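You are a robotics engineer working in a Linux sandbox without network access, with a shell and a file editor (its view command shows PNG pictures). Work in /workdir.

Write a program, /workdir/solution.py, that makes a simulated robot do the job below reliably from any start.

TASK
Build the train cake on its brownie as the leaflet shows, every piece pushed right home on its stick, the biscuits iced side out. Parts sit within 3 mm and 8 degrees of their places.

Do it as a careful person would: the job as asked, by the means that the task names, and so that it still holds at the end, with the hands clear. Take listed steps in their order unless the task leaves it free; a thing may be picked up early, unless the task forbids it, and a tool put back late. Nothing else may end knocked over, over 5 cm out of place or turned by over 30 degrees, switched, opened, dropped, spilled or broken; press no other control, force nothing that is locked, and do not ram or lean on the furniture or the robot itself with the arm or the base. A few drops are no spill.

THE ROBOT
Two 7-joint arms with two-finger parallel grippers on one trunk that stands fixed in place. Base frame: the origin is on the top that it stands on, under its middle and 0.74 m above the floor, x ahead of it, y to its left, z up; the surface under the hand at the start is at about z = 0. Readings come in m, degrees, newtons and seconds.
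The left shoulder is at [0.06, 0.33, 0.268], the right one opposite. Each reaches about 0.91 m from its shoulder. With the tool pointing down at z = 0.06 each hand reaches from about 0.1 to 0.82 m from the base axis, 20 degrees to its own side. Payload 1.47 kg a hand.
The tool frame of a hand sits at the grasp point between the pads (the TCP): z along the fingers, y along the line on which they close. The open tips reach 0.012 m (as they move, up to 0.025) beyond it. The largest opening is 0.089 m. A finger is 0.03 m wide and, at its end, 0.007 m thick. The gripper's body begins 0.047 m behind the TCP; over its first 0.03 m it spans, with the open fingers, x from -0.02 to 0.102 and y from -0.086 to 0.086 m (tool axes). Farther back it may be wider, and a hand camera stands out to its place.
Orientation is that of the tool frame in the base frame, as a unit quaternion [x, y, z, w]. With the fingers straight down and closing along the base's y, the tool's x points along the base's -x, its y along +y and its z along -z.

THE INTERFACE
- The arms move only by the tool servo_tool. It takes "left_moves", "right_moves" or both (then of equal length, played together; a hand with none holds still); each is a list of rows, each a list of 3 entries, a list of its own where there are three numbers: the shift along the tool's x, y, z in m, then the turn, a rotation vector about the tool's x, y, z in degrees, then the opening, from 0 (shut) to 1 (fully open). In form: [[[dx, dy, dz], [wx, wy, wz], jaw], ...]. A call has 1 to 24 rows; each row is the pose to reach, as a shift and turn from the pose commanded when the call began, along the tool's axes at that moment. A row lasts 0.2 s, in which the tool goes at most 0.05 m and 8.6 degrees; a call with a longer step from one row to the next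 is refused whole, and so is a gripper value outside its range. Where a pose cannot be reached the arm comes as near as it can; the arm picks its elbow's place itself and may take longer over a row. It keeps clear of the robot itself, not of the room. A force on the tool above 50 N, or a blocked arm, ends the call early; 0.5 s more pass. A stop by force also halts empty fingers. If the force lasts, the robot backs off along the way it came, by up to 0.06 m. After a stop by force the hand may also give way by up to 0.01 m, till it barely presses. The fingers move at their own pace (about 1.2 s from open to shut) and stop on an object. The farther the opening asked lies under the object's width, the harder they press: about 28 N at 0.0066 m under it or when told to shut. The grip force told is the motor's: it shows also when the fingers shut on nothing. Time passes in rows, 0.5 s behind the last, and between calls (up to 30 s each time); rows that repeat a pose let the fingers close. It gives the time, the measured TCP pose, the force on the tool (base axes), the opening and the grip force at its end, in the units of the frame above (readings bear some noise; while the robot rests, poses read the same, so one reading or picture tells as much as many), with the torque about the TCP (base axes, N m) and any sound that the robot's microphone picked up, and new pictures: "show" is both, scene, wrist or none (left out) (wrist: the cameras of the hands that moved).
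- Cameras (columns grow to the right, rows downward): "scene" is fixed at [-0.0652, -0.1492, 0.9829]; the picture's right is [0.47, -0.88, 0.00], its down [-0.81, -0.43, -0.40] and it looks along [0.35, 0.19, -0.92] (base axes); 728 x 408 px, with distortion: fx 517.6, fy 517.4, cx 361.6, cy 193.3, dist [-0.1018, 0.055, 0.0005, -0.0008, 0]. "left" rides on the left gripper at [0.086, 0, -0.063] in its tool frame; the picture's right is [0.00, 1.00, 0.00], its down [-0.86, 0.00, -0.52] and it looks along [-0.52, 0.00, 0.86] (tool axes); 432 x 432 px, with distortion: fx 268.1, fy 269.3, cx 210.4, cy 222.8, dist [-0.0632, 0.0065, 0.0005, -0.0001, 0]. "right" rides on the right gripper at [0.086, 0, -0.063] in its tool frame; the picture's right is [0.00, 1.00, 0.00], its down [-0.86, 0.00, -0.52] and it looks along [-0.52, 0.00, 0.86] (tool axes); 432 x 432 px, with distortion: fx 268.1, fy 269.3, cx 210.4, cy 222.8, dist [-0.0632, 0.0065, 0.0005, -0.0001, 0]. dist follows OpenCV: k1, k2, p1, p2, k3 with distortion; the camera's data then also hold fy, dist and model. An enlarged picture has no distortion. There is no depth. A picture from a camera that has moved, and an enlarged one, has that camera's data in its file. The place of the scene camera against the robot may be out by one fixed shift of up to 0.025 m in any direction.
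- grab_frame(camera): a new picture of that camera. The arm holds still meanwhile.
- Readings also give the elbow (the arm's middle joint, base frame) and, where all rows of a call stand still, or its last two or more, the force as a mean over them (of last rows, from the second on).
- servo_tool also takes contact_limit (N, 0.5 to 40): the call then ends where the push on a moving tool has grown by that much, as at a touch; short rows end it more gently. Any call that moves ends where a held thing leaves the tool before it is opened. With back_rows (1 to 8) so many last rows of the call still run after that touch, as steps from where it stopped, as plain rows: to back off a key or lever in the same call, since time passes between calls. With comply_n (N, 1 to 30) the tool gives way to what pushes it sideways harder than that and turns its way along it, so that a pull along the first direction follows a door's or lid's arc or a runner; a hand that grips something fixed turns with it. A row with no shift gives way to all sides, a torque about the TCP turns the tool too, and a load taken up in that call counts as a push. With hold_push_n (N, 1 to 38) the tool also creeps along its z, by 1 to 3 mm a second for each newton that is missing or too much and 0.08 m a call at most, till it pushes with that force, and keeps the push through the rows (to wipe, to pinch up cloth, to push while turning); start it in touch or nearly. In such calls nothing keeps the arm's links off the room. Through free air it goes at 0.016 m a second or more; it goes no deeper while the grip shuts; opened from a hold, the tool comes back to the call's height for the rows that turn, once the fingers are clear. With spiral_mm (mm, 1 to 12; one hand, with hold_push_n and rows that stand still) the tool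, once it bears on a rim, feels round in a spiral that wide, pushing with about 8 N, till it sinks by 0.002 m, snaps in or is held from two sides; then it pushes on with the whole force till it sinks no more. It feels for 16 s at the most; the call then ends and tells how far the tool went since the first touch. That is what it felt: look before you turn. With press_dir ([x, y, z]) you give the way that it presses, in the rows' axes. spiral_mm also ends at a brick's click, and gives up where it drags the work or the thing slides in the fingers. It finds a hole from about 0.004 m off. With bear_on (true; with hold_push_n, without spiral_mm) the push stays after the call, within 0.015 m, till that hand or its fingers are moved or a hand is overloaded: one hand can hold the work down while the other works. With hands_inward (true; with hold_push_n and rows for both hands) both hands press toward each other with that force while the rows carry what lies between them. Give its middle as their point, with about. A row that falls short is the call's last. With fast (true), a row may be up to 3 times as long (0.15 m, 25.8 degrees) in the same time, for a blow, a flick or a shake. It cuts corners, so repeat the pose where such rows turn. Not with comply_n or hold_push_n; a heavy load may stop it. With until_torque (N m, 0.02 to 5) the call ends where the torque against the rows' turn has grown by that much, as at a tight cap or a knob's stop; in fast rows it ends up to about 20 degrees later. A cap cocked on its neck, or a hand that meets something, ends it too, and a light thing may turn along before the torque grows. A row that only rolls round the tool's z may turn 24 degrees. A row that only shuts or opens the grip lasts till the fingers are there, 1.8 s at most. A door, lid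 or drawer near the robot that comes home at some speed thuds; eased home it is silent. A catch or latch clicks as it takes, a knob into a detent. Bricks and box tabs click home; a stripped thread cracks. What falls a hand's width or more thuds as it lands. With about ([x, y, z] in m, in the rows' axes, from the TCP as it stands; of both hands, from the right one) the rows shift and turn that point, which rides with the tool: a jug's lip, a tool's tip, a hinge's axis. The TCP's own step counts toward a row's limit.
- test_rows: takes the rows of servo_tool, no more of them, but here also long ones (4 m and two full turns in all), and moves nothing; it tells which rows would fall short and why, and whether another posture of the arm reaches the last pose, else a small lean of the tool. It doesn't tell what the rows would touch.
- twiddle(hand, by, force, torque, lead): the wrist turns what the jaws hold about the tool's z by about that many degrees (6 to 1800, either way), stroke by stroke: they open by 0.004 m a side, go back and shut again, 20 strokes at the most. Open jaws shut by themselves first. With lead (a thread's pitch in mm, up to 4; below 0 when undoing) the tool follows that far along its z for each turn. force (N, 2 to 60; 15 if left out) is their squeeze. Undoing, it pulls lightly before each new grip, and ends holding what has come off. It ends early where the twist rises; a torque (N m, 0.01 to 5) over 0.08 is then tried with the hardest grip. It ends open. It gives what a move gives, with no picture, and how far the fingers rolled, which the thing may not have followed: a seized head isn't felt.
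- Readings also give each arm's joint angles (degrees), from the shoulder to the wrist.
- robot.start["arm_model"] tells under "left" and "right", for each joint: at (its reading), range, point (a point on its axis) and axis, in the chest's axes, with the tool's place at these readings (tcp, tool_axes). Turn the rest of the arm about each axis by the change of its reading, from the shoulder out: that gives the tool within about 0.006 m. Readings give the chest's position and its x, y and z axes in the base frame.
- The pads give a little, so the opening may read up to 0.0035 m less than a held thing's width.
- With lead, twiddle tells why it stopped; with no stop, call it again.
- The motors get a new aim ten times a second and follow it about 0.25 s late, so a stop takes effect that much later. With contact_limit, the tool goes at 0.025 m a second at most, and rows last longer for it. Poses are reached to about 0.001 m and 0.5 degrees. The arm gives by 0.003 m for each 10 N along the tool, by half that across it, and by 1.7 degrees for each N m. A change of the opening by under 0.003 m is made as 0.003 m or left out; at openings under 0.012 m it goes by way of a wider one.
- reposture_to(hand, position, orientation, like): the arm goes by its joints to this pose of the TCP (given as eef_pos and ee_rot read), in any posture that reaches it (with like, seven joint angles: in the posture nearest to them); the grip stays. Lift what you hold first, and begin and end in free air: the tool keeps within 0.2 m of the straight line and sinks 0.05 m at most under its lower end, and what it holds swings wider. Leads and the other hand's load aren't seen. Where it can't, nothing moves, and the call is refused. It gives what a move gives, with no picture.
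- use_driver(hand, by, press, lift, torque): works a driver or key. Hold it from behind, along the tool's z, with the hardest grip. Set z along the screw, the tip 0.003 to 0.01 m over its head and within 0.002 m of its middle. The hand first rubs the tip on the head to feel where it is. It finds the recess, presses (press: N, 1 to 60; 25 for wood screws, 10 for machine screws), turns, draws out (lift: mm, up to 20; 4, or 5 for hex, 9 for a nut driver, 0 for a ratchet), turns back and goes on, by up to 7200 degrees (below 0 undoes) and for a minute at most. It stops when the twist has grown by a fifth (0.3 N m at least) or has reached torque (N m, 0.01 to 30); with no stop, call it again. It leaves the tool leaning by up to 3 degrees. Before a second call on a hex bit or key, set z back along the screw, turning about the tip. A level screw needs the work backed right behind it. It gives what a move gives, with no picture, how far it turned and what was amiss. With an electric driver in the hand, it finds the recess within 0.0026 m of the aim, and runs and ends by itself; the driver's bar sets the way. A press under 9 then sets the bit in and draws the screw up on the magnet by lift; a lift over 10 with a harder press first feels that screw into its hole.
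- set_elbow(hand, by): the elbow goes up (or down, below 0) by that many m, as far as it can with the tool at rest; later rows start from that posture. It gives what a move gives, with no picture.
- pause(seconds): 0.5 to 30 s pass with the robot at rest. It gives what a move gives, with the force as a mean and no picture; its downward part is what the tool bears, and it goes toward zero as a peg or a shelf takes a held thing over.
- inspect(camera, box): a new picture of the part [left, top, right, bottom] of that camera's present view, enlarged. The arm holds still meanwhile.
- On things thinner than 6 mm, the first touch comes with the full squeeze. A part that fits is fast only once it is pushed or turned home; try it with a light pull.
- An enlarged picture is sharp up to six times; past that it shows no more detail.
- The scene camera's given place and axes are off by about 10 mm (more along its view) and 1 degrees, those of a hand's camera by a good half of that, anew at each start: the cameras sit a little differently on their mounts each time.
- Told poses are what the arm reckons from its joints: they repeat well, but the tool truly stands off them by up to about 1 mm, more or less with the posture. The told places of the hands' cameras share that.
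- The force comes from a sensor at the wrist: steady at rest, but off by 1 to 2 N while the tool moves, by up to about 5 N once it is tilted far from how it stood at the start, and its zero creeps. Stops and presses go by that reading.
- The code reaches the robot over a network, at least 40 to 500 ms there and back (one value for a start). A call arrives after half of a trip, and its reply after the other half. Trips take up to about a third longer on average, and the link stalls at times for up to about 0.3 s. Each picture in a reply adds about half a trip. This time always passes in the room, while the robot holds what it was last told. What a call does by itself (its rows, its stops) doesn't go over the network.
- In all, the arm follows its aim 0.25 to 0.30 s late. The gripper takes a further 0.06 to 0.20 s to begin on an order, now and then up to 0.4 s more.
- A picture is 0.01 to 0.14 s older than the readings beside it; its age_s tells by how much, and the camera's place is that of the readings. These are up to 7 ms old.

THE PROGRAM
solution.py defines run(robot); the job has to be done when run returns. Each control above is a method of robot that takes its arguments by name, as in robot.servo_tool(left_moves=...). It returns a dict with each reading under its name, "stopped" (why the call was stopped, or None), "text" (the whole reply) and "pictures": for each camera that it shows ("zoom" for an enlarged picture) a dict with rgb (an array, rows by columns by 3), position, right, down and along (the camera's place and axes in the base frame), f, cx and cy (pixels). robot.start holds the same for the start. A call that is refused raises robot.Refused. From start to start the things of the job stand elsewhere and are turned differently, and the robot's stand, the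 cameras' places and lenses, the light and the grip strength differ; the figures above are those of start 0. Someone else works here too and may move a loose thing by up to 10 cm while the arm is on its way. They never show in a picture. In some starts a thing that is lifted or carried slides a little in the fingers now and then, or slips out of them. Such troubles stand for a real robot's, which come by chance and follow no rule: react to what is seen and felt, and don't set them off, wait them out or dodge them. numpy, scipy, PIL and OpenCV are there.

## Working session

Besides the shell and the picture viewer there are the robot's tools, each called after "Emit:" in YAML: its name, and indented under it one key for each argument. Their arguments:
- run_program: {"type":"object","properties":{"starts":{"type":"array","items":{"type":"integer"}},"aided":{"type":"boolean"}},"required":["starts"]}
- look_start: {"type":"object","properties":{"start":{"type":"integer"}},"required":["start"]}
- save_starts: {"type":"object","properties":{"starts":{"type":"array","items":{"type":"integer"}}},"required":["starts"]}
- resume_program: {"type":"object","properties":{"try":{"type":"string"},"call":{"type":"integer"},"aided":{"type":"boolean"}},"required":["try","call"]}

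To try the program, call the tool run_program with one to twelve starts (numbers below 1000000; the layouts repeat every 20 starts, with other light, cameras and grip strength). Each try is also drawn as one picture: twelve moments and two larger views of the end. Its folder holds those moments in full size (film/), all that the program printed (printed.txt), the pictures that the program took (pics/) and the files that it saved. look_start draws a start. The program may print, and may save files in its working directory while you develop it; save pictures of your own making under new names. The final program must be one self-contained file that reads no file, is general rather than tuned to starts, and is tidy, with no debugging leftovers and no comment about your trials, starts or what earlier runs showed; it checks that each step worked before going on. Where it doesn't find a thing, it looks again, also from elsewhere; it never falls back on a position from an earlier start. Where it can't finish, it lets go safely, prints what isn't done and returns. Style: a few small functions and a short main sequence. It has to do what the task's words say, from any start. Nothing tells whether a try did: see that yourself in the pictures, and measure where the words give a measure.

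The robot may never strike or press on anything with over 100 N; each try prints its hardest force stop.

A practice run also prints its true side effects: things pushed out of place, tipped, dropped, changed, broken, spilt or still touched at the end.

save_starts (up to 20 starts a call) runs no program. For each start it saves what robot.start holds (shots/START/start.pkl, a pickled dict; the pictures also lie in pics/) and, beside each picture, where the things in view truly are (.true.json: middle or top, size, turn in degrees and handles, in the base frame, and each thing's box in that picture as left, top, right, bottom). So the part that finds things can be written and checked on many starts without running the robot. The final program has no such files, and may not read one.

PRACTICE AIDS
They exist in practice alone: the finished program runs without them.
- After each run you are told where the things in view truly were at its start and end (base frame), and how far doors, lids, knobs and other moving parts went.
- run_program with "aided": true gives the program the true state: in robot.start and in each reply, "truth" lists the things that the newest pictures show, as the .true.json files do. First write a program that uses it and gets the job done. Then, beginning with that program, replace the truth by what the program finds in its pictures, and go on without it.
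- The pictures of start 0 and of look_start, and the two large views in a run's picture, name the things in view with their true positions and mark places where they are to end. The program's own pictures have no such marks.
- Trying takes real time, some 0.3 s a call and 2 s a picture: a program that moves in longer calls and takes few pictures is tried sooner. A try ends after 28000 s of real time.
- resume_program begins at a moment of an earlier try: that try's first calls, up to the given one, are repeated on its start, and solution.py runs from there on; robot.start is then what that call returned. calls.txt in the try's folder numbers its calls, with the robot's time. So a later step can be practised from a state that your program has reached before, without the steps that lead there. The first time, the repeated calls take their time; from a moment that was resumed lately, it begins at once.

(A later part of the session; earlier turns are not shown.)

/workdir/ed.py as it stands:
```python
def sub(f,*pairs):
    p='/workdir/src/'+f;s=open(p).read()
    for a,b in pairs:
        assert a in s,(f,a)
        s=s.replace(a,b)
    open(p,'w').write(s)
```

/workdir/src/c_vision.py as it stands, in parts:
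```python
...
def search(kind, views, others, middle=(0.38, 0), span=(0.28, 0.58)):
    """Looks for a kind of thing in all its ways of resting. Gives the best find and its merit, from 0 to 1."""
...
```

Emit:
run_program:
  starts: [1,2,3,4,5,6,7,8,9,10]

```text
start 1: the program ran to its end; ended at 1194 s after 669 calls; force stops 0; side effects: none; picture: runs/024_start1/film.png
truly, at the start (base frame, m): brownie chassis middle [0.313, -0.066, 0.069], turned -90.0 degrees; small biscuit wheel middle [0.267, 0.082, 0.037], turned -83.0 degrees; large biscuit wheel middle [0.258, 0.166, 0.043], turned -83.0 degrees; ring sweet middle [0.249, 0.246, 0.035], turned -83.0 degrees; small biscuit wheel middle [0.245, -0.23, 0.037], turned -90.0 degrees; large biscuit wheel middle [0.245, -0.315, 0.043], turned -90.0 degrees; ring sweet middle [0.245, -0.395, 0.035], turned -90.0 degrees; swiss roll boiler middle [0.382, 0.102, 0.033], turned 150.0 degrees; chocolate biscuit middle [0.32, -0.395, 0.04], turned -90.0 degrees; cake cab middle [0.311, -0.203, 0.042], turned 61.0 degrees; chocolate roof middle [0.438, -0.268, 0.019], turned 67.0 degrees; wafer funnel middle [0.358, 0.229, 0.019], turned -117.0 degrees; gumdrop dome middle [0.292, -0.27, 0.028], turned -39.0 degrees; train cake leaflet middle [0.598, 0.017, 0.133], turned -88.0 degrees; first train cake board middle [0.337, 0.175, 0.016], turned -83.0 degrees; second train cake board middle [0.325, -0.315, 0.016], turned -90.0 degrees
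truly, at the end (base frame, m): brownie chassis middle [0.313, -0.068, 0.069], turned -90.0 degrees; small biscuit wheel middle [0.265, -0.025, 0.036], turned -180.0 degrees; large biscuit wheel middle [0.369, -0.024, 0.042], turned -180.0 degrees; ring sweet middle [0.221, -0.047, 0.037], turned -90.0 degrees; small biscuit wheel middle [0.266, -0.111, 0.036], turned 0.0 degrees; large biscuit wheel middle [0.37, -0.111, 0.042], turned 0.0 degrees; ring sweet middle [0.221, -0.089, 0.037], turned 90.0 degrees; swiss roll boiler middle [0.28, -0.068, 0.081], turned -90.0 degrees; chocolate biscuit middle [0.231, -0.068, 0.082], turned -90.0 degrees; cake cab middle [0.373, -0.068, 0.09], turned 91.0 degrees; chocolate roof middle [0.372, -0.067, 0.135], turned 90.0 degrees; wafer funnel middle [0.261, -0.068, 0.117], turned -34.0 degrees; gumdrop dome middle [0.315, -0.067, 0.107], turned -62.0 degrees

start 2: the program ran to its end; ended at 1282 s after 697 calls; force stops 0; side effects: none; picture: runs/024_start2/film.png
truly, at the start (base frame, m): brownie chassis middle [0.304, -0.028, 0.069], turned -88.0 degrees; small biscuit wheel middle [0.245, 0.13, 0.037], turned -90.0 degrees; large biscuit wheel middle [0.245, 0.215, 0.043], turned -90.0 degrees; ring sweet middle [0.245, 0.295, 0.035], turned -90.0 degrees; small biscuit wheel middle [0.245, -0.18, 0.037], turned -90.0 degrees; large biscuit wheel middle [0.245, -0.265, 0.043], turned -90.0 degrees; ring sweet middle [0.245, -0.345, 0.035], turned -90.0 degrees; swiss roll boiler middle [0.433, 0.141, 0.033], turned 83.0 degrees; chocolate biscuit middle [0.32, -0.345, 0.04], turned -90.0 degrees; cake cab middle [0.328, -0.163, 0.042], turned 100.0 degrees; chocolate roof middle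 [0.424, -0.193, 0.019], turned 36.0 degrees; wafer funnel middle [0.317, 0.319, 0.019], turned -14.0 degrees; gumdrop dome middle [0.302, -0.29, 0.028], turned 112.0 degrees; train cake leaflet middle [0.605, -0.025, 0.133], turned -90.0 degrees; second train cake board middle [0.325, -0.265, 0.016], turned -90.0 degrees; first train cake board middle [0.325, 0.215, 0.016], turned -90.0 degrees
truly, at the end (base frame, m): brownie chassis middle [0.306, -0.029, 0.069], turned -88.0 degrees; small biscuit wheel middle [0.257, 0.012, 0.036], turned -178.0 degrees; large biscuit wheel middle [0.361, 0.017, 0.042], turned -178.0 degrees; ring sweet middle [0.213, -0.012, 0.037], turned 92.0 degrees; small biscuit wheel middle [0.261, -0.074, 0.036], turned 2.0 degrees; large biscuit wheel middle [0.365, -0.07, 0.042], turned 2.0 degrees; ring sweet middle [0.215, -0.054, 0.038], turned 92.0 degrees; swiss roll boiler middle [0.273, -0.03, 0.081], turned -88.0 degrees; chocolate biscuit middle [0.225, -0.032, 0.082], turned -88.0 degrees; cake cab middle [0.366, -0.026, 0.09], turned 92.0 degrees; chocolate roof middle [0.367, -0.027, 0.135], turned 92.0 degrees; wafer funnel middle [0.253, -0.031, 0.117], turned 13.0 degrees; gumdrop dome middle [0.308, -0.029, 0.107], turned 102.0 degrees

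start 3: the program ran to its end; ended at 1088 s after 698 calls; force stops 0; side effects: none; picture: runs/024_start3/film.png
truly, at the start (base frame, m): brownie chassis middle [0.235, 0.028, 0.069], turned 96.0 degrees; small biscuit wheel middle [0.245, 0.18, 0.037], turned -90.0 degrees; large biscuit wheel middle [0.245, 0.265, 0.043], turned -90.0 degrees; ring sweet middle [0.245, 0.345, 0.035], turned -90.0 degrees; small biscuit wheel middle [0.248, -0.15, 0.037], turned -85.0 degrees; large biscuit wheel middle [0.255, -0.235, 0.043], turned -85.0 degrees; ring sweet middle [0.261, -0.315, 0.035], turned -85.0 degrees; swiss roll boiler middle [0.34, 0.162, 0.033], turned -93.0 degrees; chocolate biscuit middle [0.336, -0.309, 0.04], turned -85.0 degrees; cake cab middle [0.339, -0.116, 0.042], turned 77.0 degrees; chocolate roof middle [0.354, -0.232, 0.019], turned 24.0 degrees; wafer funnel middle [0.295, 0.304, 0.019], turned 40.0 degrees; gumdrop dome middle [0.432, -0.275, 0.028], turned -1.0 degrees; train cake leaflet middle [0.601, 0.039, 0.133], turned -92.0 degrees; second train cake board middle [0.335, -0.229, 0.016], turned -85.0 degrees; first train cake board middle [0.325, 0.265, 0.016], turned -90.0 degrees
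truly, at the end (base frame, m): brownie chassis middle [0.233, 0.028, 0.069], turned 96.0 degrees; small biscuit wheel middle [0.275, 0.076, 0.036], turned -174.0 degrees; large biscuit wheel middle [0.172, 0.065, 0.042], turned -174.0 degrees; ring sweet middle [0.326, 0.018, 0.037], turned -84.0 degrees; small biscuit wheel middle [0.284, -0.009, 0.036], turned 6.0 degrees; large biscuit wheel middle [0.181, -0.021, 0.042], turned 6.0 degrees; ring sweet middle [0.322, 0.059, 0.038], turned -84.0 degrees; swiss roll boiler middle [0.265, 0.032, 0.081], turned 96.0 degrees; chocolate biscuit middle [0.314, 0.038, 0.082], turned 96.0 degrees; cake cab middle [0.173, 0.021, 0.09], turned 96.0 degrees; chocolate roof middle [0.173, 0.022, 0.135], turned 96.0 degrees; wafer funnel middle [0.285, 0.035, 0.117], turned 39.0 degrees; gumdrop dome middle [0.231, 0.028, 0.107], turned -73.0 degrees

start 4: the program ran to its end; ended at 1220 s after 724 calls; force stops 0; side effects: none; picture: runs/024_start4/film.png
truly, at the start (base frame, m): brownie chassis middle [0.304, -0.015, 0.069], turned -89.0 degrees; small biscuit wheel middle [0.251, 0.134, 0.037], turned -74.0 degrees; large biscuit wheel middle [0.227, 0.216, 0.043], turned -74.0 degrees; small biscuit wheel middle [0.24, -0.177, 0.037], turned -91.0 degrees; large biscuit wheel middle [0.239, -0.262, 0.043], turned -91.0 degrees; ring sweet middle [0.238, -0.342, 0.035], turned -91.0 degrees; swiss roll boiler middle [0.403, 0.246, 0.033], turned 10.0 degrees; chocolate biscuit middle [0.313, -0.343, 0.04], turned -91.0 degrees; cake cab middle [0.344, -0.156, 0.042], turned -37.0 degrees; chocolate roof middle [0.414, -0.277, 0.019], turned 102.0 degrees; wafer funnel middle [0.346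, 0.17, 0.019], turned -107.0 degrees; gumdrop dome middle [0.323, -0.29, 0.028], turned 79.0 degrees; train cake leaflet middle [0.587, -0.073, 0.133], turned -92.0 degrees; second train cake board middle [0.319, -0.263, 0.016], turned -91.0 degrees; first train cake board middle [0.304, 0.238, 0.016], turned -74.0 degrees
truly, at the end (base frame, m): brownie chassis middle [0.305, -0.014, 0.069], turned -89.0 degrees; small biscuit wheel middle [0.258, 0.029, 0.036], turned -179.0 degrees; large biscuit wheel middle [0.362, 0.03, 0.042], turned -179.0 degrees; ring sweet middle [0.213, 0.006, 0.037], turned 91.0 degrees; small biscuit wheel middle [0.259, -0.058, 0.036], turned 1.0 degrees; large biscuit wheel middle [0.363, -0.057, 0.042], turned 1.0 degrees; ring sweet middle [0.213, -0.036, 0.038], turned 91.0 degrees; swiss roll boiler middle [0.273, -0.015, 0.081], turned -89.0 degrees; chocolate biscuit middle [0.224, -0.016, 0.082], turned -89.0 degrees; cake cab middle [0.365, -0.014, 0.09], turned 91.0 degrees; chocolate roof middle [0.366, -0.014, 0.135], turned -90.0 degrees; wafer funnel middle [0.254, -0.015, 0.117], turned -61.0 degrees; gumdrop dome middle [0.308, -0.014, 0.107], turned 57.0 degrees

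start 5: the program ran to its end; ended at 1427 s after 859 calls; force stops 0; side effects: none; picture: runs/024_start5/film.png
truly, at the start (base frame, m): brownie chassis middle [0.321, -0.004, 0.069], turned -91.0 degrees; small biscuit wheel middle [0.254, 0.136, 0.037], turned -84.0 degrees; large biscuit wheel middle [0.245, 0.22, 0.043], turned -84.0 degrees; ring sweet middle [0.236, 0.3, 0.035], turned -84.0 degrees; small biscuit wheel middle [0.245, -0.18, 0.037], turned -90.0 degrees; large biscuit wheel middle [0.245, -0.265, 0.043], turned -90.0 degrees; ring sweet middle [0.245, -0.345, 0.035], turned -90.0 degrees; swiss roll boiler middle [0.297, 0.236, 0.033], turned 14.0 degrees; chocolate biscuit middle [0.32, -0.345, 0.04], turned -90.0 degrees; cake cab middle [0.328, -0.184, 0.042], turned 116.0 degrees; chocolate roof middle [0.439, -0.151, 0.019], turned -167.0 degrees; wafer funnel middle [0.351, 0.138, 0.019], turned 66.0 degrees; gumdrop dome middle [0.507, -0.358, 0.011], turned 114.0 degrees; train cake leaflet middle [0.605, -0.025, 0.133], turned -90.0 degrees; second train cake board middle [0.325, -0.265, 0.016], turned -90.0 degrees; first train cake board middle [0.324, 0.229, 0.016], turned -84.0 degrees
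truly, at the end (base frame, m): brownie chassis middle [0.324, -0.005, 0.069], turned -91.0 degrees; small biscuit wheel middle [0.277, 0.039, 0.036], turned 179.0 degrees; large biscuit wheel middle [0.381, 0.037, 0.042], turned 179.0 degrees; ring sweet middle [0.232, 0.017, 0.037], turned -91.0 degrees; small biscuit wheel middle [0.276, -0.047, 0.036], turned -1.0 degrees; large biscuit wheel middle [0.38, -0.049, 0.042], turned -1.0 degrees; ring sweet middle [0.232, -0.025, 0.037], turned -91.0 degrees; swiss roll boiler middle [0.291, -0.005, 0.081], turned -91.0 degrees; chocolate biscuit middle [0.243, -0.004, 0.082], turned -91.0 degrees; cake cab middle [0.384, -0.006, 0.09], turned 90.0 degrees; chocolate roof middle [0.384, -0.006, 0.135], turned 89.0 degrees; wafer funnel middle [0.351, 0.138, 0.019], turned 66.0 degrees; gumdrop dome middle [0.361, -0.238, 0.019], turned 166.0 degrees
Stopped: the dome could not be put on. Not done: dome, funnel.

start 6: the program ran to its end; ended at 1564 s after 943 calls; force stops 0; side effects: none; picture: runs/024_start6/film.png
truly, at the start (base frame, m): brownie chassis middle [0.253, 0.021, 0.069], turned -88.0 degrees; small biscuit wheel middle [0.194, 0.178, 0.037], turned -94.0 degrees; large biscuit wheel middle [0.2, 0.262, 0.043], turned -94.0 degrees; ring sweet middle [0.206, 0.342, 0.035], turned -94.0 degrees; small biscuit wheel middle [0.195, -0.13, 0.037], turned -90.0 degrees; large biscuit wheel middle [0.195, -0.215, 0.043], turned -90.0 degrees; ring sweet middle [0.195, -0.295, 0.035], turned -90.0 degrees; swiss roll boiler middle [0.382, 0.185, 0.033], turned -155.0 degrees; chocolate biscuit middle [0.27, -0.295, 0.04], turned -90.0 degrees; cake cab middle [0.285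, -0.11, 0.042], turned 162.0 degrees; chocolate roof middle [0.371, -0.232, 0.019], turned 100.0 degrees; wafer funnel middle [0.409, 0.314, 0.017], turned -123.0 degrees; gumdrop dome middle [0.386, -0.112, 0.028], turned -11.0 degrees; train cake leaflet middle [0.547, 0.033, 0.133], turned -90.0 degrees; second train cake board middle [0.275, -0.215, 0.016], turned -90.0 degrees; first train cake board middle [0.28, 0.257, 0.016], turned -94.0 degrees
truly, at the end (base frame, m): brownie chassis middle [0.253, 0.02, 0.069], turned -89.0 degrees; small biscuit wheel middle [0.205, 0.062, 0.036], turned -179.0 degrees; large biscuit wheel middle [0.309, 0.065, 0.042], turned -179.0 degrees; ring sweet middle [0.161, 0.039, 0.037], turned 91.0 degrees; small biscuit wheel middle [0.207, -0.024, 0.036], turned 1.0 degrees; large biscuit wheel middle [0.311, -0.021, 0.042], turned 1.0 degrees; ring sweet middle [0.162, -0.003, 0.037], turned -89.0 degrees; swiss roll boiler middle [0.221, 0.019, 0.081], turned -89.0 degrees; chocolate biscuit middle [0.172, 0.018, 0.082], turned -89.0 degrees; cake cab middle [0.313, 0.022, 0.09], turned -88.0 degrees; chocolate roof middle [0.314, 0.022, 0.135], turned 91.0 degrees; wafer funnel middle [0.409, 0.313, 0.017], turned -125.0 degrees; gumdrop dome middle [0.259, 0.02, 0.125], turned 12.0 degrees
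Stopped: the dome could not be put on. Not done: dome, funnel.

start 7: the program ran to its end; ended at 1565 s after 797 calls; force stops 0; side effects: none; picture: runs/024_start7/film.png
truly, at the start (base frame, m): brownie chassis middle [0.318, 0.064, 0.069], turned -91.0 degrees; small biscuit wheel middle [0.23, 0.234, 0.037], turned -92.0 degrees; large biscuit wheel middle [0.233, 0.319, 0.043], turned -92.0 degrees; ring sweet middle [0.236, 0.399, 0.035], turned -92.0 degrees; small biscuit wheel middle [0.247, -0.098, 0.037], turned -90.0 degrees; large biscuit wheel middle [0.248, -0.183, 0.043], turned -90.0 degrees; ring sweet middle [0.248, -0.263, 0.035], turned -90.0 degrees; swiss roll boiler middle [0.389, 0.266, 0.033], turned -22.0 degrees; chocolate biscuit middle [0.323, -0.262, 0.04], turned -90.0 degrees; cake cab middle [0.313, -0.186, 0.042], turned -59.0 degrees; chocolate roof middle [0.311, -0.072, 0.019], turned 97.0 degrees; wafer funnel middle [0.469, 0.454, 0.03], turned 165.0 degrees; gumdrop dome middle [0.424, -0.225, 0.028], turned 129.0 degrees; train cake leaflet middle [0.593, 0.092, 0.133], turned -88.0 degrees; second train cake board middle [0.328, -0.182, 0.016], turned -90.0 degrees; first train cake board middle [0.313, 0.317, 0.016], turned -92.0 degrees
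truly, at the end (base frame, m): brownie chassis middle [0.32, 0.063, 0.069], turned -90.0 degrees; small biscuit wheel middle [0.274, 0.107, 0.036], turned 180.0 degrees; large biscuit wheel middle [0.378, 0.106, 0.042], turned 180.0 degrees; ring sweet middle [0.229, 0.085, 0.037], turned 90.0 degrees; small biscuit wheel middle [0.273, 0.02, 0.036], turned 0.0 degrees; large biscuit wheel middle [0.377, 0.02, 0.042], turned 0.0 degrees; ring sweet middle [0.229, 0.043, 0.038], turned 90.0 degrees; swiss roll boiler middle [0.288, 0.063, 0.081], turned -89.0 degrees; chocolate biscuit middle [0.239, 0.063, 0.082], turned -89.0 degrees; cake cab middle [0.38, 0.063, 0.09], turned 90.0 degrees; chocolate roof middle [0.381, 0.063, 0.135], turned 90.0 degrees; wafer funnel middle [0.269, 0.064, 0.117], turned -133.0 degrees; gumdrop dome middle [0.323, 0.064, 0.107], turned 76.0 degrees

start 8: the program ran to its end; ended at 1455 s after 808 calls; force stops 0; side effects: none; picture: runs/024_start8/film.png
truly, at the start (base frame, m): brownie chassis middle [0.256, -0.084, 0.069], turned -91.0 degrees; small biscuit wheel middle [0.186, 0.076, 0.037], turned -86.0 degrees; large biscuit wheel middle [0.181, 0.16, 0.043], turned -86.0 degrees; small biscuit wheel middle [0.208, -0.234, 0.037], turned -94.0 degrees; large biscuit wheel middle [0.202, -0.319, 0.043], turned -94.0 degrees; ring sweet middle [0.197, -0.399, 0.035], turned -94.0 degrees; swiss roll boiler middle [0.311, 0.065, 0.033], turned 85.0 degrees; chocolate biscuit middle [0.272, -0.404, 0.04], turned -94.0 degrees; cake cab middle [0.303, -0.229, 0.042], turned -119.0 degrees; chocolate roof middle [0.347, -0.334, 0.019], turned -4.0 degrees; wafer funnel middle [0.294, 0.213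, 0.019], turned 97.0 degrees; gumdrop dome middle [0.351, -0.415, 0.032], turned -94.0 degrees; train cake leaflet middle [0.534, -0.082, 0.133], turned -91.0 degrees; second train cake board middle [0.282, -0.325, 0.016], turned -94.0 degrees; first train cake board middle [0.26, 0.165, 0.016], turned -86.0 degrees
truly, at the end (base frame, m): brownie chassis middle [0.258, -0.085, 0.069], turned -91.0 degrees; small biscuit wheel middle [0.211, -0.041, 0.036], turned 179.0 degrees; large biscuit wheel middle [0.315, -0.042, 0.042], turned 179.0 degrees; ring sweet middle [0.167, -0.063, 0.037], turned 89.0 degrees; small biscuit wheel middle [0.211, -0.128, 0.036], turned -1.0 degrees; large biscuit wheel middle [0.315, -0.128, 0.042], turned -1.0 degrees; ring sweet middle [0.166, -0.105, 0.038], turned -91.0 degrees; swiss roll boiler middle [0.225, -0.084, 0.081], turned -91.0 degrees; chocolate biscuit middle [0.272, -0.404, 0.04], turned -94.0 degrees; cake cab middle [0.303, -0.229, 0.042], turned -119.0 degrees; chocolate roof middle [0.347, -0.334, 0.019], turned -4.0 degrees; wafer funnel middle [0.294, 0.213, 0.019], turned 97.0 degrees; gumdrop dome middle [0.351, -0.414, 0.032], turned -94.0 degrees; second train cake board middle [0.282, -0.325, 0.016], turned -94.0 degrees
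Stopped: the boiler could not be put on. Not done: boiler, boiler door, cab, roof, dome, funnel.

start 9: the program ran to its end; ended at 2204 s after 1345 calls; force stops 0; side effects: none; picture: runs/024_start9/film.png
truly, at the start (base frame, m): brownie chassis middle [0.26, 0.014, 0.069], turned -96.0 degrees; small biscuit wheel middle [0.194, 0.178, 0.037], turned -97.0 degrees; large biscuit wheel middle [0.204, 0.263, 0.043], turned -97.0 degrees; ring sweet middle [0.213, 0.342, 0.035], turned -97.0 degrees; small biscuit wheel middle [0.203, -0.137, 0.037], turned -96.0 degrees; large biscuit wheel middle [0.194, -0.222, 0.043], turned -96.0 degrees; ring sweet middle [0.185, -0.301, 0.035], turned -96.0 degrees; swiss roll boiler middle [0.371, 0.189, 0.033], turned 21.0 degrees; chocolate biscuit middle [0.26, -0.309, 0.04], turned -96.0 degrees; cake cab middle [0.259, -0.137, 0.042], turned 77.0 degrees; chocolate roof middle [0.381, -0.257, 0.019], turned -93.0 degrees; wafer funnel middle [0.302, 0.345, 0.019], turned -53.0 degrees; gumdrop dome middle [0.36, -0.135, 0.028], turned -9.0 degrees; train cake leaflet middle [0.539, 0.0, 0.133], turned -90.0 degrees; first train cake board middle [0.283, 0.253, 0.016], turned -97.0 degrees; second train cake board middle [0.273, -0.23, 0.016], turned -96.0 degrees
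truly, at the end (base frame, m): brownie chassis middle [0.204, 0.0, 0.069], turned -97.0 degrees; small biscuit wheel middle [0.162, 0.048, 0.036], turned 173.0 degrees; large biscuit wheel middle [0.265, 0.037, 0.042], turned 173.0 degrees; ring sweet middle [0.115, 0.032, 0.037], turned -97.0 degrees; small biscuit wheel middle [0.152, -0.037, 0.036], turned -7.0 degrees; large biscuit wheel middle [0.255, -0.049, 0.042], turned -7.0 degrees; ring sweet middle [0.11, -0.01, 0.037], turned -97.0 degrees; swiss roll boiler middle [0.171, 0.004, 0.081], turned -97.0 degrees; chocolate biscuit middle [0.123, 0.01, 0.082], turned -97.0 degrees; cake cab middle [0.264, -0.006, 0.09], turned 83.0 degrees; chocolate roof middle [0.264, -0.006, 0.135], turned -97.0 degrees; wafer funnel middle [0.302, 0.345, 0.019], turned -53.0 degrees; gumdrop dome middle [0.351, 0.131, 0.019], turned 107.0 degrees
Stopped: the dome could not be put on. Not done: dome, funnel.

start 10: the program ran to its end; ended at 1374 s after 753 calls; force stops 0; side effects: none; picture: runs/024_start10/film.png
truly, at the start (base frame, m): brownie chassis middle [0.32, -0.087, 0.069], turned -92.0 degrees; small biscuit wheel middle [0.255, 0.083, 0.037], turned -95.0 degrees; large biscuit wheel middle [0.262, 0.168, 0.043], turned -95.0 degrees; ring sweet middle [0.268, 0.248, 0.035], turned -95.0 degrees; small biscuit wheel middle [0.23, -0.243, 0.037], turned -87.0 degrees; large biscuit wheel middle [0.235, -0.328, 0.043], turned -87.0 degrees; ring sweet middle [0.239, -0.408, 0.035], turned -87.0 degrees; swiss roll boiler middle [0.38, 0.131, 0.033], turned 71.0 degrees; chocolate biscuit middle [0.314, -0.404, 0.04], turned -87.0 degrees; cake cab middle [0.345, -0.246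, 0.042], turned 42.0 degrees; chocolate roof middle [0.38, -0.325, 0.019], turned 3.0 degrees; wafer funnel middle [0.415, 0.209, 0.019], turned -85.0 degrees; gumdrop dome middle [0.311, -0.341, 0.028], turned 125.0 degrees; train cake leaflet middle [0.587, -0.113, 0.133], turned -88.0 degrees; second train cake board middle [0.315, -0.323, 0.016], turned -87.0 degrees; first train cake board middle [0.342, 0.162, 0.016], turned -95.0 degrees
truly, at the end (base frame, m): brownie chassis middle [0.322, -0.085, 0.069], turned -91.0 degrees; small biscuit wheel middle [0.276, -0.041, 0.036], turned 179.0 degrees; large biscuit wheel middle [0.38, -0.043, 0.042], turned 179.0 degrees; ring sweet middle [0.23, -0.062, 0.037], turned -91.0 degrees; small biscuit wheel middle [0.274, -0.127, 0.036], turned -1.0 degrees; large biscuit wheel middle [0.378, -0.13, 0.042], turned -1.0 degrees; ring sweet middle [0.23, -0.104, 0.037], turned -91.0 degrees; swiss roll boiler middle [0.289, -0.084, 0.081], turned -91.0 degrees; chocolate biscuit middle [0.241, -0.083, 0.082], turned -91.0 degrees; cake cab middle [0.381, -0.086, 0.09], turned 89.0 degrees; chocolate roof middle [0.381, -0.086, 0.135], turned 89.0 degrees; wafer funnel middle [0.27, -0.084, 0.117], turned -71.0 degrees; gumdrop dome middle [0.324, -0.085, 0.107], turned 115.0 degrees; second train cake board middle [0.315, -0.323, 0.016], turned -87.0 degrees
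```

```bash
cd /workdir && cat > dg.py <<'E'
import sys,glob,re
for f in sorted(glob.glob(f'runs/{sys.argv[1]}_start*/log.txt'),key=lambda f:int(re.search(r'start(\d+)',f)[1])):
    L=open(f).read().split('\n');step='';out=[];last=None;cnt=0
    for l in L:
        t=l[5:].strip()
        if t.startswith('====='): step=' '.join(t.split()[1:-2])
        w=t.split()
        bad=t.startswith(('TROUBLE','search','neighbour','refused'))
        if t.startswith('found') and float(re.search(r'(\d\.\d+)',t)[1])<.47: bad=True
        if t.startswith('calibrated') and float(w[2])<.65: bad=True
        if t.startswith('seated'):
            q=float(re.search(r'(\d\.\d+)',t)[1]);z=float(re.search(r'<\[([^\]]*)\]',t)[1].split()[2])
            bad=q<.42 or abs(z)>1.45
        if t.startswith('in hand'):
            m=re.search(r'd<\[([^\]]*)\] \[([^\]]*)\]',t);bad=float(w[2])<.55 or max(abs(float(x)) for x in m[1].split())>2.6 or max(abs(float(x)) for x in m[2].split())>6
        if t.startswith('recheck'): bad=float(re.search(r'(\d\.\d+)',t)[1])<.47
        if t.startswith(('above','hover','base')): bad=float(w[1])<.4 and not (t.startswith('above') and int(w[-2])<100)
        if t.startswith('felt to'): bad=float(w[2])>1.6
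        if bad:
            key=(step,t[:14])
            if key==last: cnt+=1;continue
            if cnt: out[-1]+=' x%d'%(cnt+1)
            last=key;cnt=0;out.append('  %s|%s| %s'%(l[:4],step[:12],t[:105]))
    print(f[5:-8],L[-2][:4],len(out));print('\n'.join(out[:int(sys.argv[2]) if len(sys.argv)>2 else 12]))
E
python dg.py 024 14; grep -h -B1 "recheck boiler" runs/024_*/log.txt | grep flips | cut -c10-; head -1 runs/024_start1/log.txt
```

```text
024_start1      6
   679|rear left wh| neighbour ring sweet 0.43 @[248.8 252.6 39.8] d<[1.0 6.1 2.5] [0.4 -5.0 -3.4]>
   809|right buffer| neighbour cab 0.63 @[311.3 -210.7 41.6] d<[1.1 -8.3 -0.6] [-0.5 -0.6 1.7]>
   999|left buffer| in hand 0.67 12 @[-13.5 -0.1 22.5] d<[-0.5 -0.1 1.9] [0.0 7.4 -0.0]> 16.50
  1023|left buffer| in hand 0.81 1 @[-12.8 0.2 21.9] d<[0.8 0.3 -0.6] [0.0 -7.3 0.1]> 16.70
  1141|boiler| in hand 0.85 7 @[-11.0 0.4 18.7] d<[-3.1 0.4 7.9] [0.4 15.0 -0.2]> 2.00
  1532|roof| TROUBLE stopped in row 8 (right hand): the held thing left the tool; the commanded pose is now the measur
024_start2      14
   484|rear right w| neighbour chocolate biscuit 0.10 @[320.2 -346.6 39.7] d<[0.3 -1.9 0.5] [-0.0 0.8 1.7]>
   710|rear left wh| neighbour funnel 0.27 @[322.0 313.4 20.5] d<[5.0 -7.8 -0.3] [-2.5 0.8 -6.4]>
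   734|rear left wh| refused left <[236.2 -259.9 59.0] az 180 lean 15 to 90> x2
   887|right buffer| in hand 0.76 12 @[-7.4 0.0 19.1] d<[4.4 0.0 -2.6] [-0.0 2.7 0.0]> 16.40
   948|right buffer| felt to 9.70
   955|right buffer| seated right buffer 0.90 3 <[-0.1 -0.1 -9.0] [-0.2 -1.0 -0.0]> x2
  1060|left buffer| neighbour funnel 0.00 @[316.4 315.4 19.2] d<[-2.3 -5.2 -1.6] [-1.7 0.3 4.3]>
  1201|left buffer| seated left buffer 0.82 1 <[0.1 0.1 -1.8] [0.6 -0.3 0.0]>
  1782|dome| neighbour funnel 0.23 @[318.6 317.8 18.9] d<[0.5 -2.8 -1.3] [0.4 -0.1 -0.5]>
  1838|dome| in hand 0.78 12 @[3.6 -0.2 28.7] d<[-0.6 -0.3 -0.5] [-0.2 -8.1 -0.0]> 6.80
  1853|dome| in hand 0.81 9 @[4.8 -0.2 28.6] d<[1.1 0.0 -0.1] [0.1 8.6 0.0]> 6.50
  2043|funnel| seated funnel 0.97 1 <[0.0 -0.0 -3.2] [0.4 -0.7 -0.0]>
  2075|funnel| seated boiler door 0.36 5 <[-0.2 0.2 -0.8] [1.5 0.4 -0.0]>
  2077|funnel| seated dome 0.55 5 <[0.1 -0.1 1.6] [-2.4 -1.1 -0.0]>
024_start3      13
   389|front right | neighbour small wheel 0.43 @[246.4 173.7 36.3] d<[2.6 -5.4 -1.6] [-0.0 0.2 1.2]>
   512|rear right w| refused left <[241.7 -233.1 52.7] az -172 lean 21 to 140> x4
   696|rear left wh| neighbour cab 0.61 @[335.5 -124.0 41.0] d<[-1.1 -8.9 -0.1] [-1.7 -1.1 -0.5]>
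   805|right buffer| neighbour cab 0.55 @[336.8 -127.3 41.3] d<[-2.0 -12.4 0.9] [-2.2 0.4 -0.4]>
   822|right buffer| neighbour chocolate biscuit 0.19 @[331.0 -312.3 39.4] d<[-4.0 -2.8 0.9] [-1.0 7.7 3.8]>
   936|right buffer| seated right buffer 0.94 1 <[-0.2 -0.2 -1.6] [-0.3 0.5 -0.0]>
  1133|boiler| in hand 0.82 2 @[9.4 -0.0 19.3] d<[1.0 -0.0 8.0] [0.6 -0.6 0.2]> 2.10
  1286|boiler door| in hand 0.92 3 @[12.4 0.4 15.3] d<[2.2 0.6 3.2] [-0.0 -2.8 0.2]> 9.30
  1445|cab| felt to 3.00
  1472|roof| neighbour funnel 0.50 @[287.3 305.0 17.5] d<[-8.0 -0.3 0.5] [3.6 6.8 16.3]>
  1598|dome| neighbour funnel 0.50 @[298.7 301.6 16.8] d<[6.4 -1.6 -2.0] [-0.8 -0.7 -3.2]>
  1874|funnel| seated left buffer 0.54 5 <[0.2 0.0 1.8] [0.5 -0.7 -0.0]>
  1876|funnel| seated boiler door 0.45 5 <[0.2 -0.3 -2.2] [-1.6 0.3 -0.0]>
024_start4      15
   460|rear right w| neighbour chocolate biscuit 0.24 @[314.5 -345.3 40.0] d<[3.3 -2.7 0.9] [0.1 -2.8 4.1]>
   592|front left w| neighbour gumdrop 0.63 @[324.9 -294.2 23.7] d<[3.1 -4.7 -4.6] [1.4 -0.5 -0.9]>
   646|front left w| in hand 0.90 2 @[9.8 -0.1 6.6] d<[0.9 0.8 -5.0] [0.0 -0.6 0.2]> 18.50
   716|rear left wh| refused left <[228.4 -260.9 60.1] az 179 lean 0 to 179> x3
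  1001|left buffer| in hand 0.68 12 @[-13.3 -0.2 23.1] d<[-0.9 -0.2 2.2] [0.0 6.6 -0.2]> 16.60
  1072|left buffer| seated left buffer 0.91 1 <[-0.1 0.1 -1.6] [0.0 -0.0 0.0]>
  1323|boiler door| felt to 8.00
  1337|boiler door| seated boiler door 0.81 2 <[0.5 0.1 6.8] [-0.1 3.9 0.0]> x2
  1788|dome| in hand 0.51 12 @[1.6 -0.2 30.3] d<[-2.7 -0.1 0.9] [-0.1 -12.6 -0.0]> 5.30
  1801|dome| in hand 0.70 12 @[5.4 -0.4 27.7] d<[3.7 -0.2 -2.6] [-0.9 12.2 0.0]> 4.80
  1810|dome| in hand 0.74 12 @[3.2 -0.5 30.5] d<[-2.2 -0.1 2.8] [-0.3 1.3 0.0]> 5.60
  1920|funnel| TROUBLE stopped in row 9 (left hand): the held thing left the tool; the commanded pose is now the measure
  1937|funnel| recheck funnel 0.13 @[359.3 167.9 20.2] d<[4.3 -2.1 4.7] [-0.2 -2.6 -4.5]>
  1959|funnel| search funnel 0.69 @[348.5 169.8 20.0]
024_start5 2282 10
   337|| found ring sweet 0.46 @[245.1 -345.2 36.9] x2
   391|front right | neighbour ring sweet 0.24 @[244.2 -347.0 37.1] d<[-0.8 -1.9 0.2] [0.0 1.6 -5.7]>
   499|rear right w| neighbour cab 0.59 @[329.4 -192.7 41.3] d<[1.7 -9.2 -1.4] [-2.5 -0.6 -1.8]>
   650|front left w| felt to 12.30
   717|rear left wh| refused left <[235.3 -261.3 59.6] az 180 lean 15 to 90> x3
   846|right buffer| in hand 0.82 1 @[12.5 0.4 20.2] d<[0.7 0.4 -0.4] [0.1 13.4 0.2]> 16.80
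   958|left buffer| in hand 0.91 1 @[12.7 0.4 20.8] d<[0.6 0.4 0.2] [0.0 10.3 0.1]> 16.70
  1037|boiler| neighbour cab 0.61 @[328.6 -190.2 42.0] d<[1.1 -6.8 0.8] [-2.1 -0.2 -0.4]>
  1090|boiler| in hand 0.87 1 @[8.7 -0.1 13.9] d<[0.4 -0.1 2.9] [-0.3 -0.5 -0.0]> 2.00
  1105|boiler| in hand 0.81 1 @[7.8 -0.4 17.6] d<[-0.9 -0.3 3.7] [-0.1 0.1 -0.1]> 1.70
024_start6 2629 24
   802|right buffer| base 0.28 @[255.2 19.1 68.2] d<[0.0 -0.7 -0.0] [0.1 0.0 -0.3]>
  1056|left buffer| in hand 0.01 12 @[-19.1 -0.3 20.9] d<[-6.8 -0.0 0.2] [-0.0 -0.1 -0.0]> 16.60
  1056|left buffer| TROUBLE the ring sweet is not to be seen in the fingers
  1106|left buffer| neighbour boiler 0.50 @[390.7 196.5 29.1] d<[7.6 12.2 -4.0] [-1.2 0.6 -4.3]>
  1128|left buffer| neighbour gumdrop 0.44 @[391.9 -114.9 33.2] d<[2.5 6.3 1.3] [0.1 0.1 15.1]>
  1263|boiler| neighbour gumdrop 0.35 @[384.4 -113.2 35.1] d<[0.5 -8.0 0.1] [2.5 0.8 -2.9]>
  1792|dome| above 0.35 @[390.7 -120.8 32.9] d<[0.7 -1.3 -0.1] [-0.0 -0.0 -0.1]> 137 137
  1795|dome| hover 0.30 @[390.5 -121.0 33.0] d<[0.5 -1.6 -0.0] [-0.2 -0.1 -0.2]>
  1807|dome| in hand 0.43 12 @[7.9 -0.1 28.5] d<[-3.1 -0.1 2.9] [-0.3 2.8 0.6]> 3.50
  1827|dome| in hand 0.52 12 @[2.4 0.1 32.4] d<[-5.3 0.2 3.7] [-0.3 -32.8 0.3]> 2.90
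  1846|dome| in hand 0.44 12 @[6.3 0.3 29.0] d<[3.9 0.2 -3.4] [0.6 -1.9 -0.3]> 2.90
  1853|dome| in hand 0.53 12 @[5.3 0.4 29.8] d<[-1.0 0.1 0.8] [0.5 2.2 -0.3]> 2.80
  1910|dome| seated dome 0.22 5 <[-0.0 -0.0 8.8] [0.1 -0.1 -0.0]> x2
  1944|dome| recheck gumdrop 0.14 @[262.0 11.9 103.6] d<[6.3 -6.3 -1.0] [0.3 0.4 0.3]>
024_start7      9
   459|front right | neighbour funnel 0.31 @[465.1 449.9 29.8] d<[-4.3 -4.4 -1.6] [-0.3 0.8 -0.2]>
   793|rear left wh| neighbour boiler 0.49 @[393.2 261.4 33.9] d<[4.5 -5.3 -0.2] [0.3 -0.5 -3.2]>
   936|right buffer| neighbour cab 0.53 @[312.8 -195.3 43.2] d<[-1.0 -10.3 1.3] [-0.6 1.1 0.3]>
  1253|boiler| neighbour cab 0.59 @[310.8 -195.4 42.2] d<[-1.7 -10.7 1.0] [-1.9 -0.6 1.5]>
  1311|boiler| in hand 0.80 12 @[-11.4 -0.0 17.9] d<[-3.0 0.0 6.7] [-0.0 14.9 0.1]> 2.00
  1409|boiler door| neighbour funnel 0.00 @[474.1 456.4 30.6] d<[5.6 0.1 -0.4] [6.6 5.4 2.4]>
  1592|cab| neighbour funnel 0.23 @[473.0 453.0 30.7] d<[3.7 -2.7 -0.3] [3.9 -0.3 0.3]>
  1887|dome| neighbour funnel 0.23 @[474.0 458.3 30.7] d<[4.7 2.5 -0.4] [4.0 -0.4 0.4]>
  2265|funnel| seated funnel 0.97 1 <[-0.0 -0.1 -3.7] [0.5 -0.9 -0.0]>
024_start8 1932 67
   959|left buffer| felt to 9.70
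   966|left buffer| seated left buffer 0.95 2 <[-0.2 -0.1 -6.8] [0.0 0.1 -0.0]> x2
  1054|boiler| neighbour cab 0.51 @[302.1 -237.7 39.2] d<[-1.5 -9.4 -2.5] [-0.4 0.4 2.2]>
  1151|boiler| TROUBLE stopped in row 3 (left hand): the held thing left the tool; the commanded pose is now the measure
  1157|boiler| recheck boiler 0.00 @[233.5 -83.6 30.0] d<[0.0 0.0 0.0] [0.0 0.0 0.0]>
  1157|boiler| search boiler 0 None
  1157|boiler| recheck boiler 0.00 @[233.5 -83.6 30.0] d<[0.0 0.0 0.0] [0.0 0.0 0.0]>
  1269|boiler| search boiler 0 None
  1269|boiler| recheck boiler 0.00 @[233.5 -83.6 30.0] d<[0.0 0.0 0.0] [0.0 0.0 0.0]>
  1269|boiler| search boiler 0 None
  1269|boiler| recheck boiler 0.00 @[233.5 -83.6 30.0] d<[0.0 0.0 0.0] [0.0 0.0 0.0]>
  1269|boiler| search boiler 0 None
  1269|boiler| TROUBLE the boiler is not to be seen
  1269|boiler| recheck boiler 0.00 @[233.5 -83.6 30.0] d<[0.0 0.0 0.0] [0.0 0.0 0.0]>
024_start9 3093 66
   389|front right | neighbour small wheel 0.33 @[200.4 -129.1 36.7] d<[-0.4 8.1 -1.5] [0.2 1.6 0.1]>
   446|front right | above 0.09 @[260.5 12.6 70.1] d<[1.6 -1.0 2.0] [0.0 0.2 -0.2]> 1959 2096
   470|front right | recheck brownie 0.40 @[258.8 -5.4 70.1] d<[0.3 -18.8 2.0] [0.2 0.3 179.8]>
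   511|front right | search brownie 0.72 @[199.1 1.4 70.3]
   599|rear right w| refused left <[189.9 257.2 57.3] az -7 lean 30 to -97> x3
   694|rear right w| recheck large wheel 0.26 @[379.2 433.7 28.8] d<[-6.0 4.3 0.2] [3.0 1.6 30.4]>
   717|rear right w| search large wheel 0.54 @[369.1 430.8 30.7]
   730|rear right w| neighbour roof 0.36 @[374.4 -257.5 18.9] d<[-6.1 1.0 -1.0] [2.1 3.9 -2.1]>
   857|front left w| neighbour gumdrop 0.53 @[363.0 -138.5 23.3] d<[4.8 -3.1 -4.8] [-1.3 -0.1 -0.4]>
   963|rear left wh| neighbour gumdrop 0.53 @[364.0 -135.8 23.8] d<[5.8 -1.1 -3.4] [0.8 -2.5 0.5]>
  1096|right buffer| refused left <[100.2 38.3 58.2] az 174 lean 15 to 83> x2
  1180|right buffer| felt to 9.70
  1186|right buffer| seated right buffer 0.87 2 <[-0.2 0.3 -8.3] [0.7 -0.1 -0.0]> x2
  1242|right buffer| felt to 7.02
024_start10      12
   567|front left w| neighbour gumdrop 0.65 @[313.3 -345.8 23.5] d<[2.6 -5.0 -5.3] [0.2 -1.9 1.1]>
   744|rear left wh| felt to 8.15
   756|rear left wh| seated rear left wheel 0.90 3 <[0.2 0.0 8.1] [-1.9 6.1 0.0]> x2
  1044|left buffer| neighbour cab 0.51 @[348.3 -241.9 39.2] d<[4.0 4.7 -2.7] [1.7 -2.3 0.4]>
  1071|left buffer| refused right <[228.2 -409.3 55.3] az 5 lean 1 to 5>
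  1208|boiler| search boiler 0.73 @[380.6 130.4 32.7] x2
  1639|cab| in hand 0.89 1 @[-0.5 0.1 46.0] d<[-1.0 -0.3 4.3] [-0.0 -0.0 -0.3]> 2.10
  1708|cab| seated cab 0.79 1 <[0.3 -1.4 -3.8] [0.1 -0.1 0.7]>
  1761|roof| in hand 0.94 1 @[-1.1 -0.1 19.4] d<[-0.7 -0.7 2.8] [-0.4 0.4 -0.3]> 13.30
  1859|dome| in hand 0.69 12 @[2.8 0.2 29.8] d<[-1.9 0.2 0.8] [0.3 -11.0 0.0]> 7.00
  1873|dome| in hand 0.76 12 @[5.0 0.1 29.8] d<[2.2 -0.1 -0.1] [0.9 11.8 0.1]> 6.00
  2104|funnel| seated right buffer 0.57 5 <[0.3 -0.0 1.7] [2.2 -0.2 -0.0]>
  flips 0.85 0.83 0.61
  flips 0.88 0.87 0.00
  flips 0.89 0.89 0.00
  flips 0.89 0.88 0.65
  flips 0.87 0.86 0.23
  flips 0.87 0.86 0.27
  flips 0.84 0.83 0.67
  flips 0.86 0.84 0.50
  flips 0.87 0.86 0.27
  flips 0.88 0.87 0.24
  flips 0.85 0.83 0.66
  flips 0.83 0.81 0.67
  flips 0.87 0.85 0.35
  flips 0.87 0.85 0.62
threads 1 1
```

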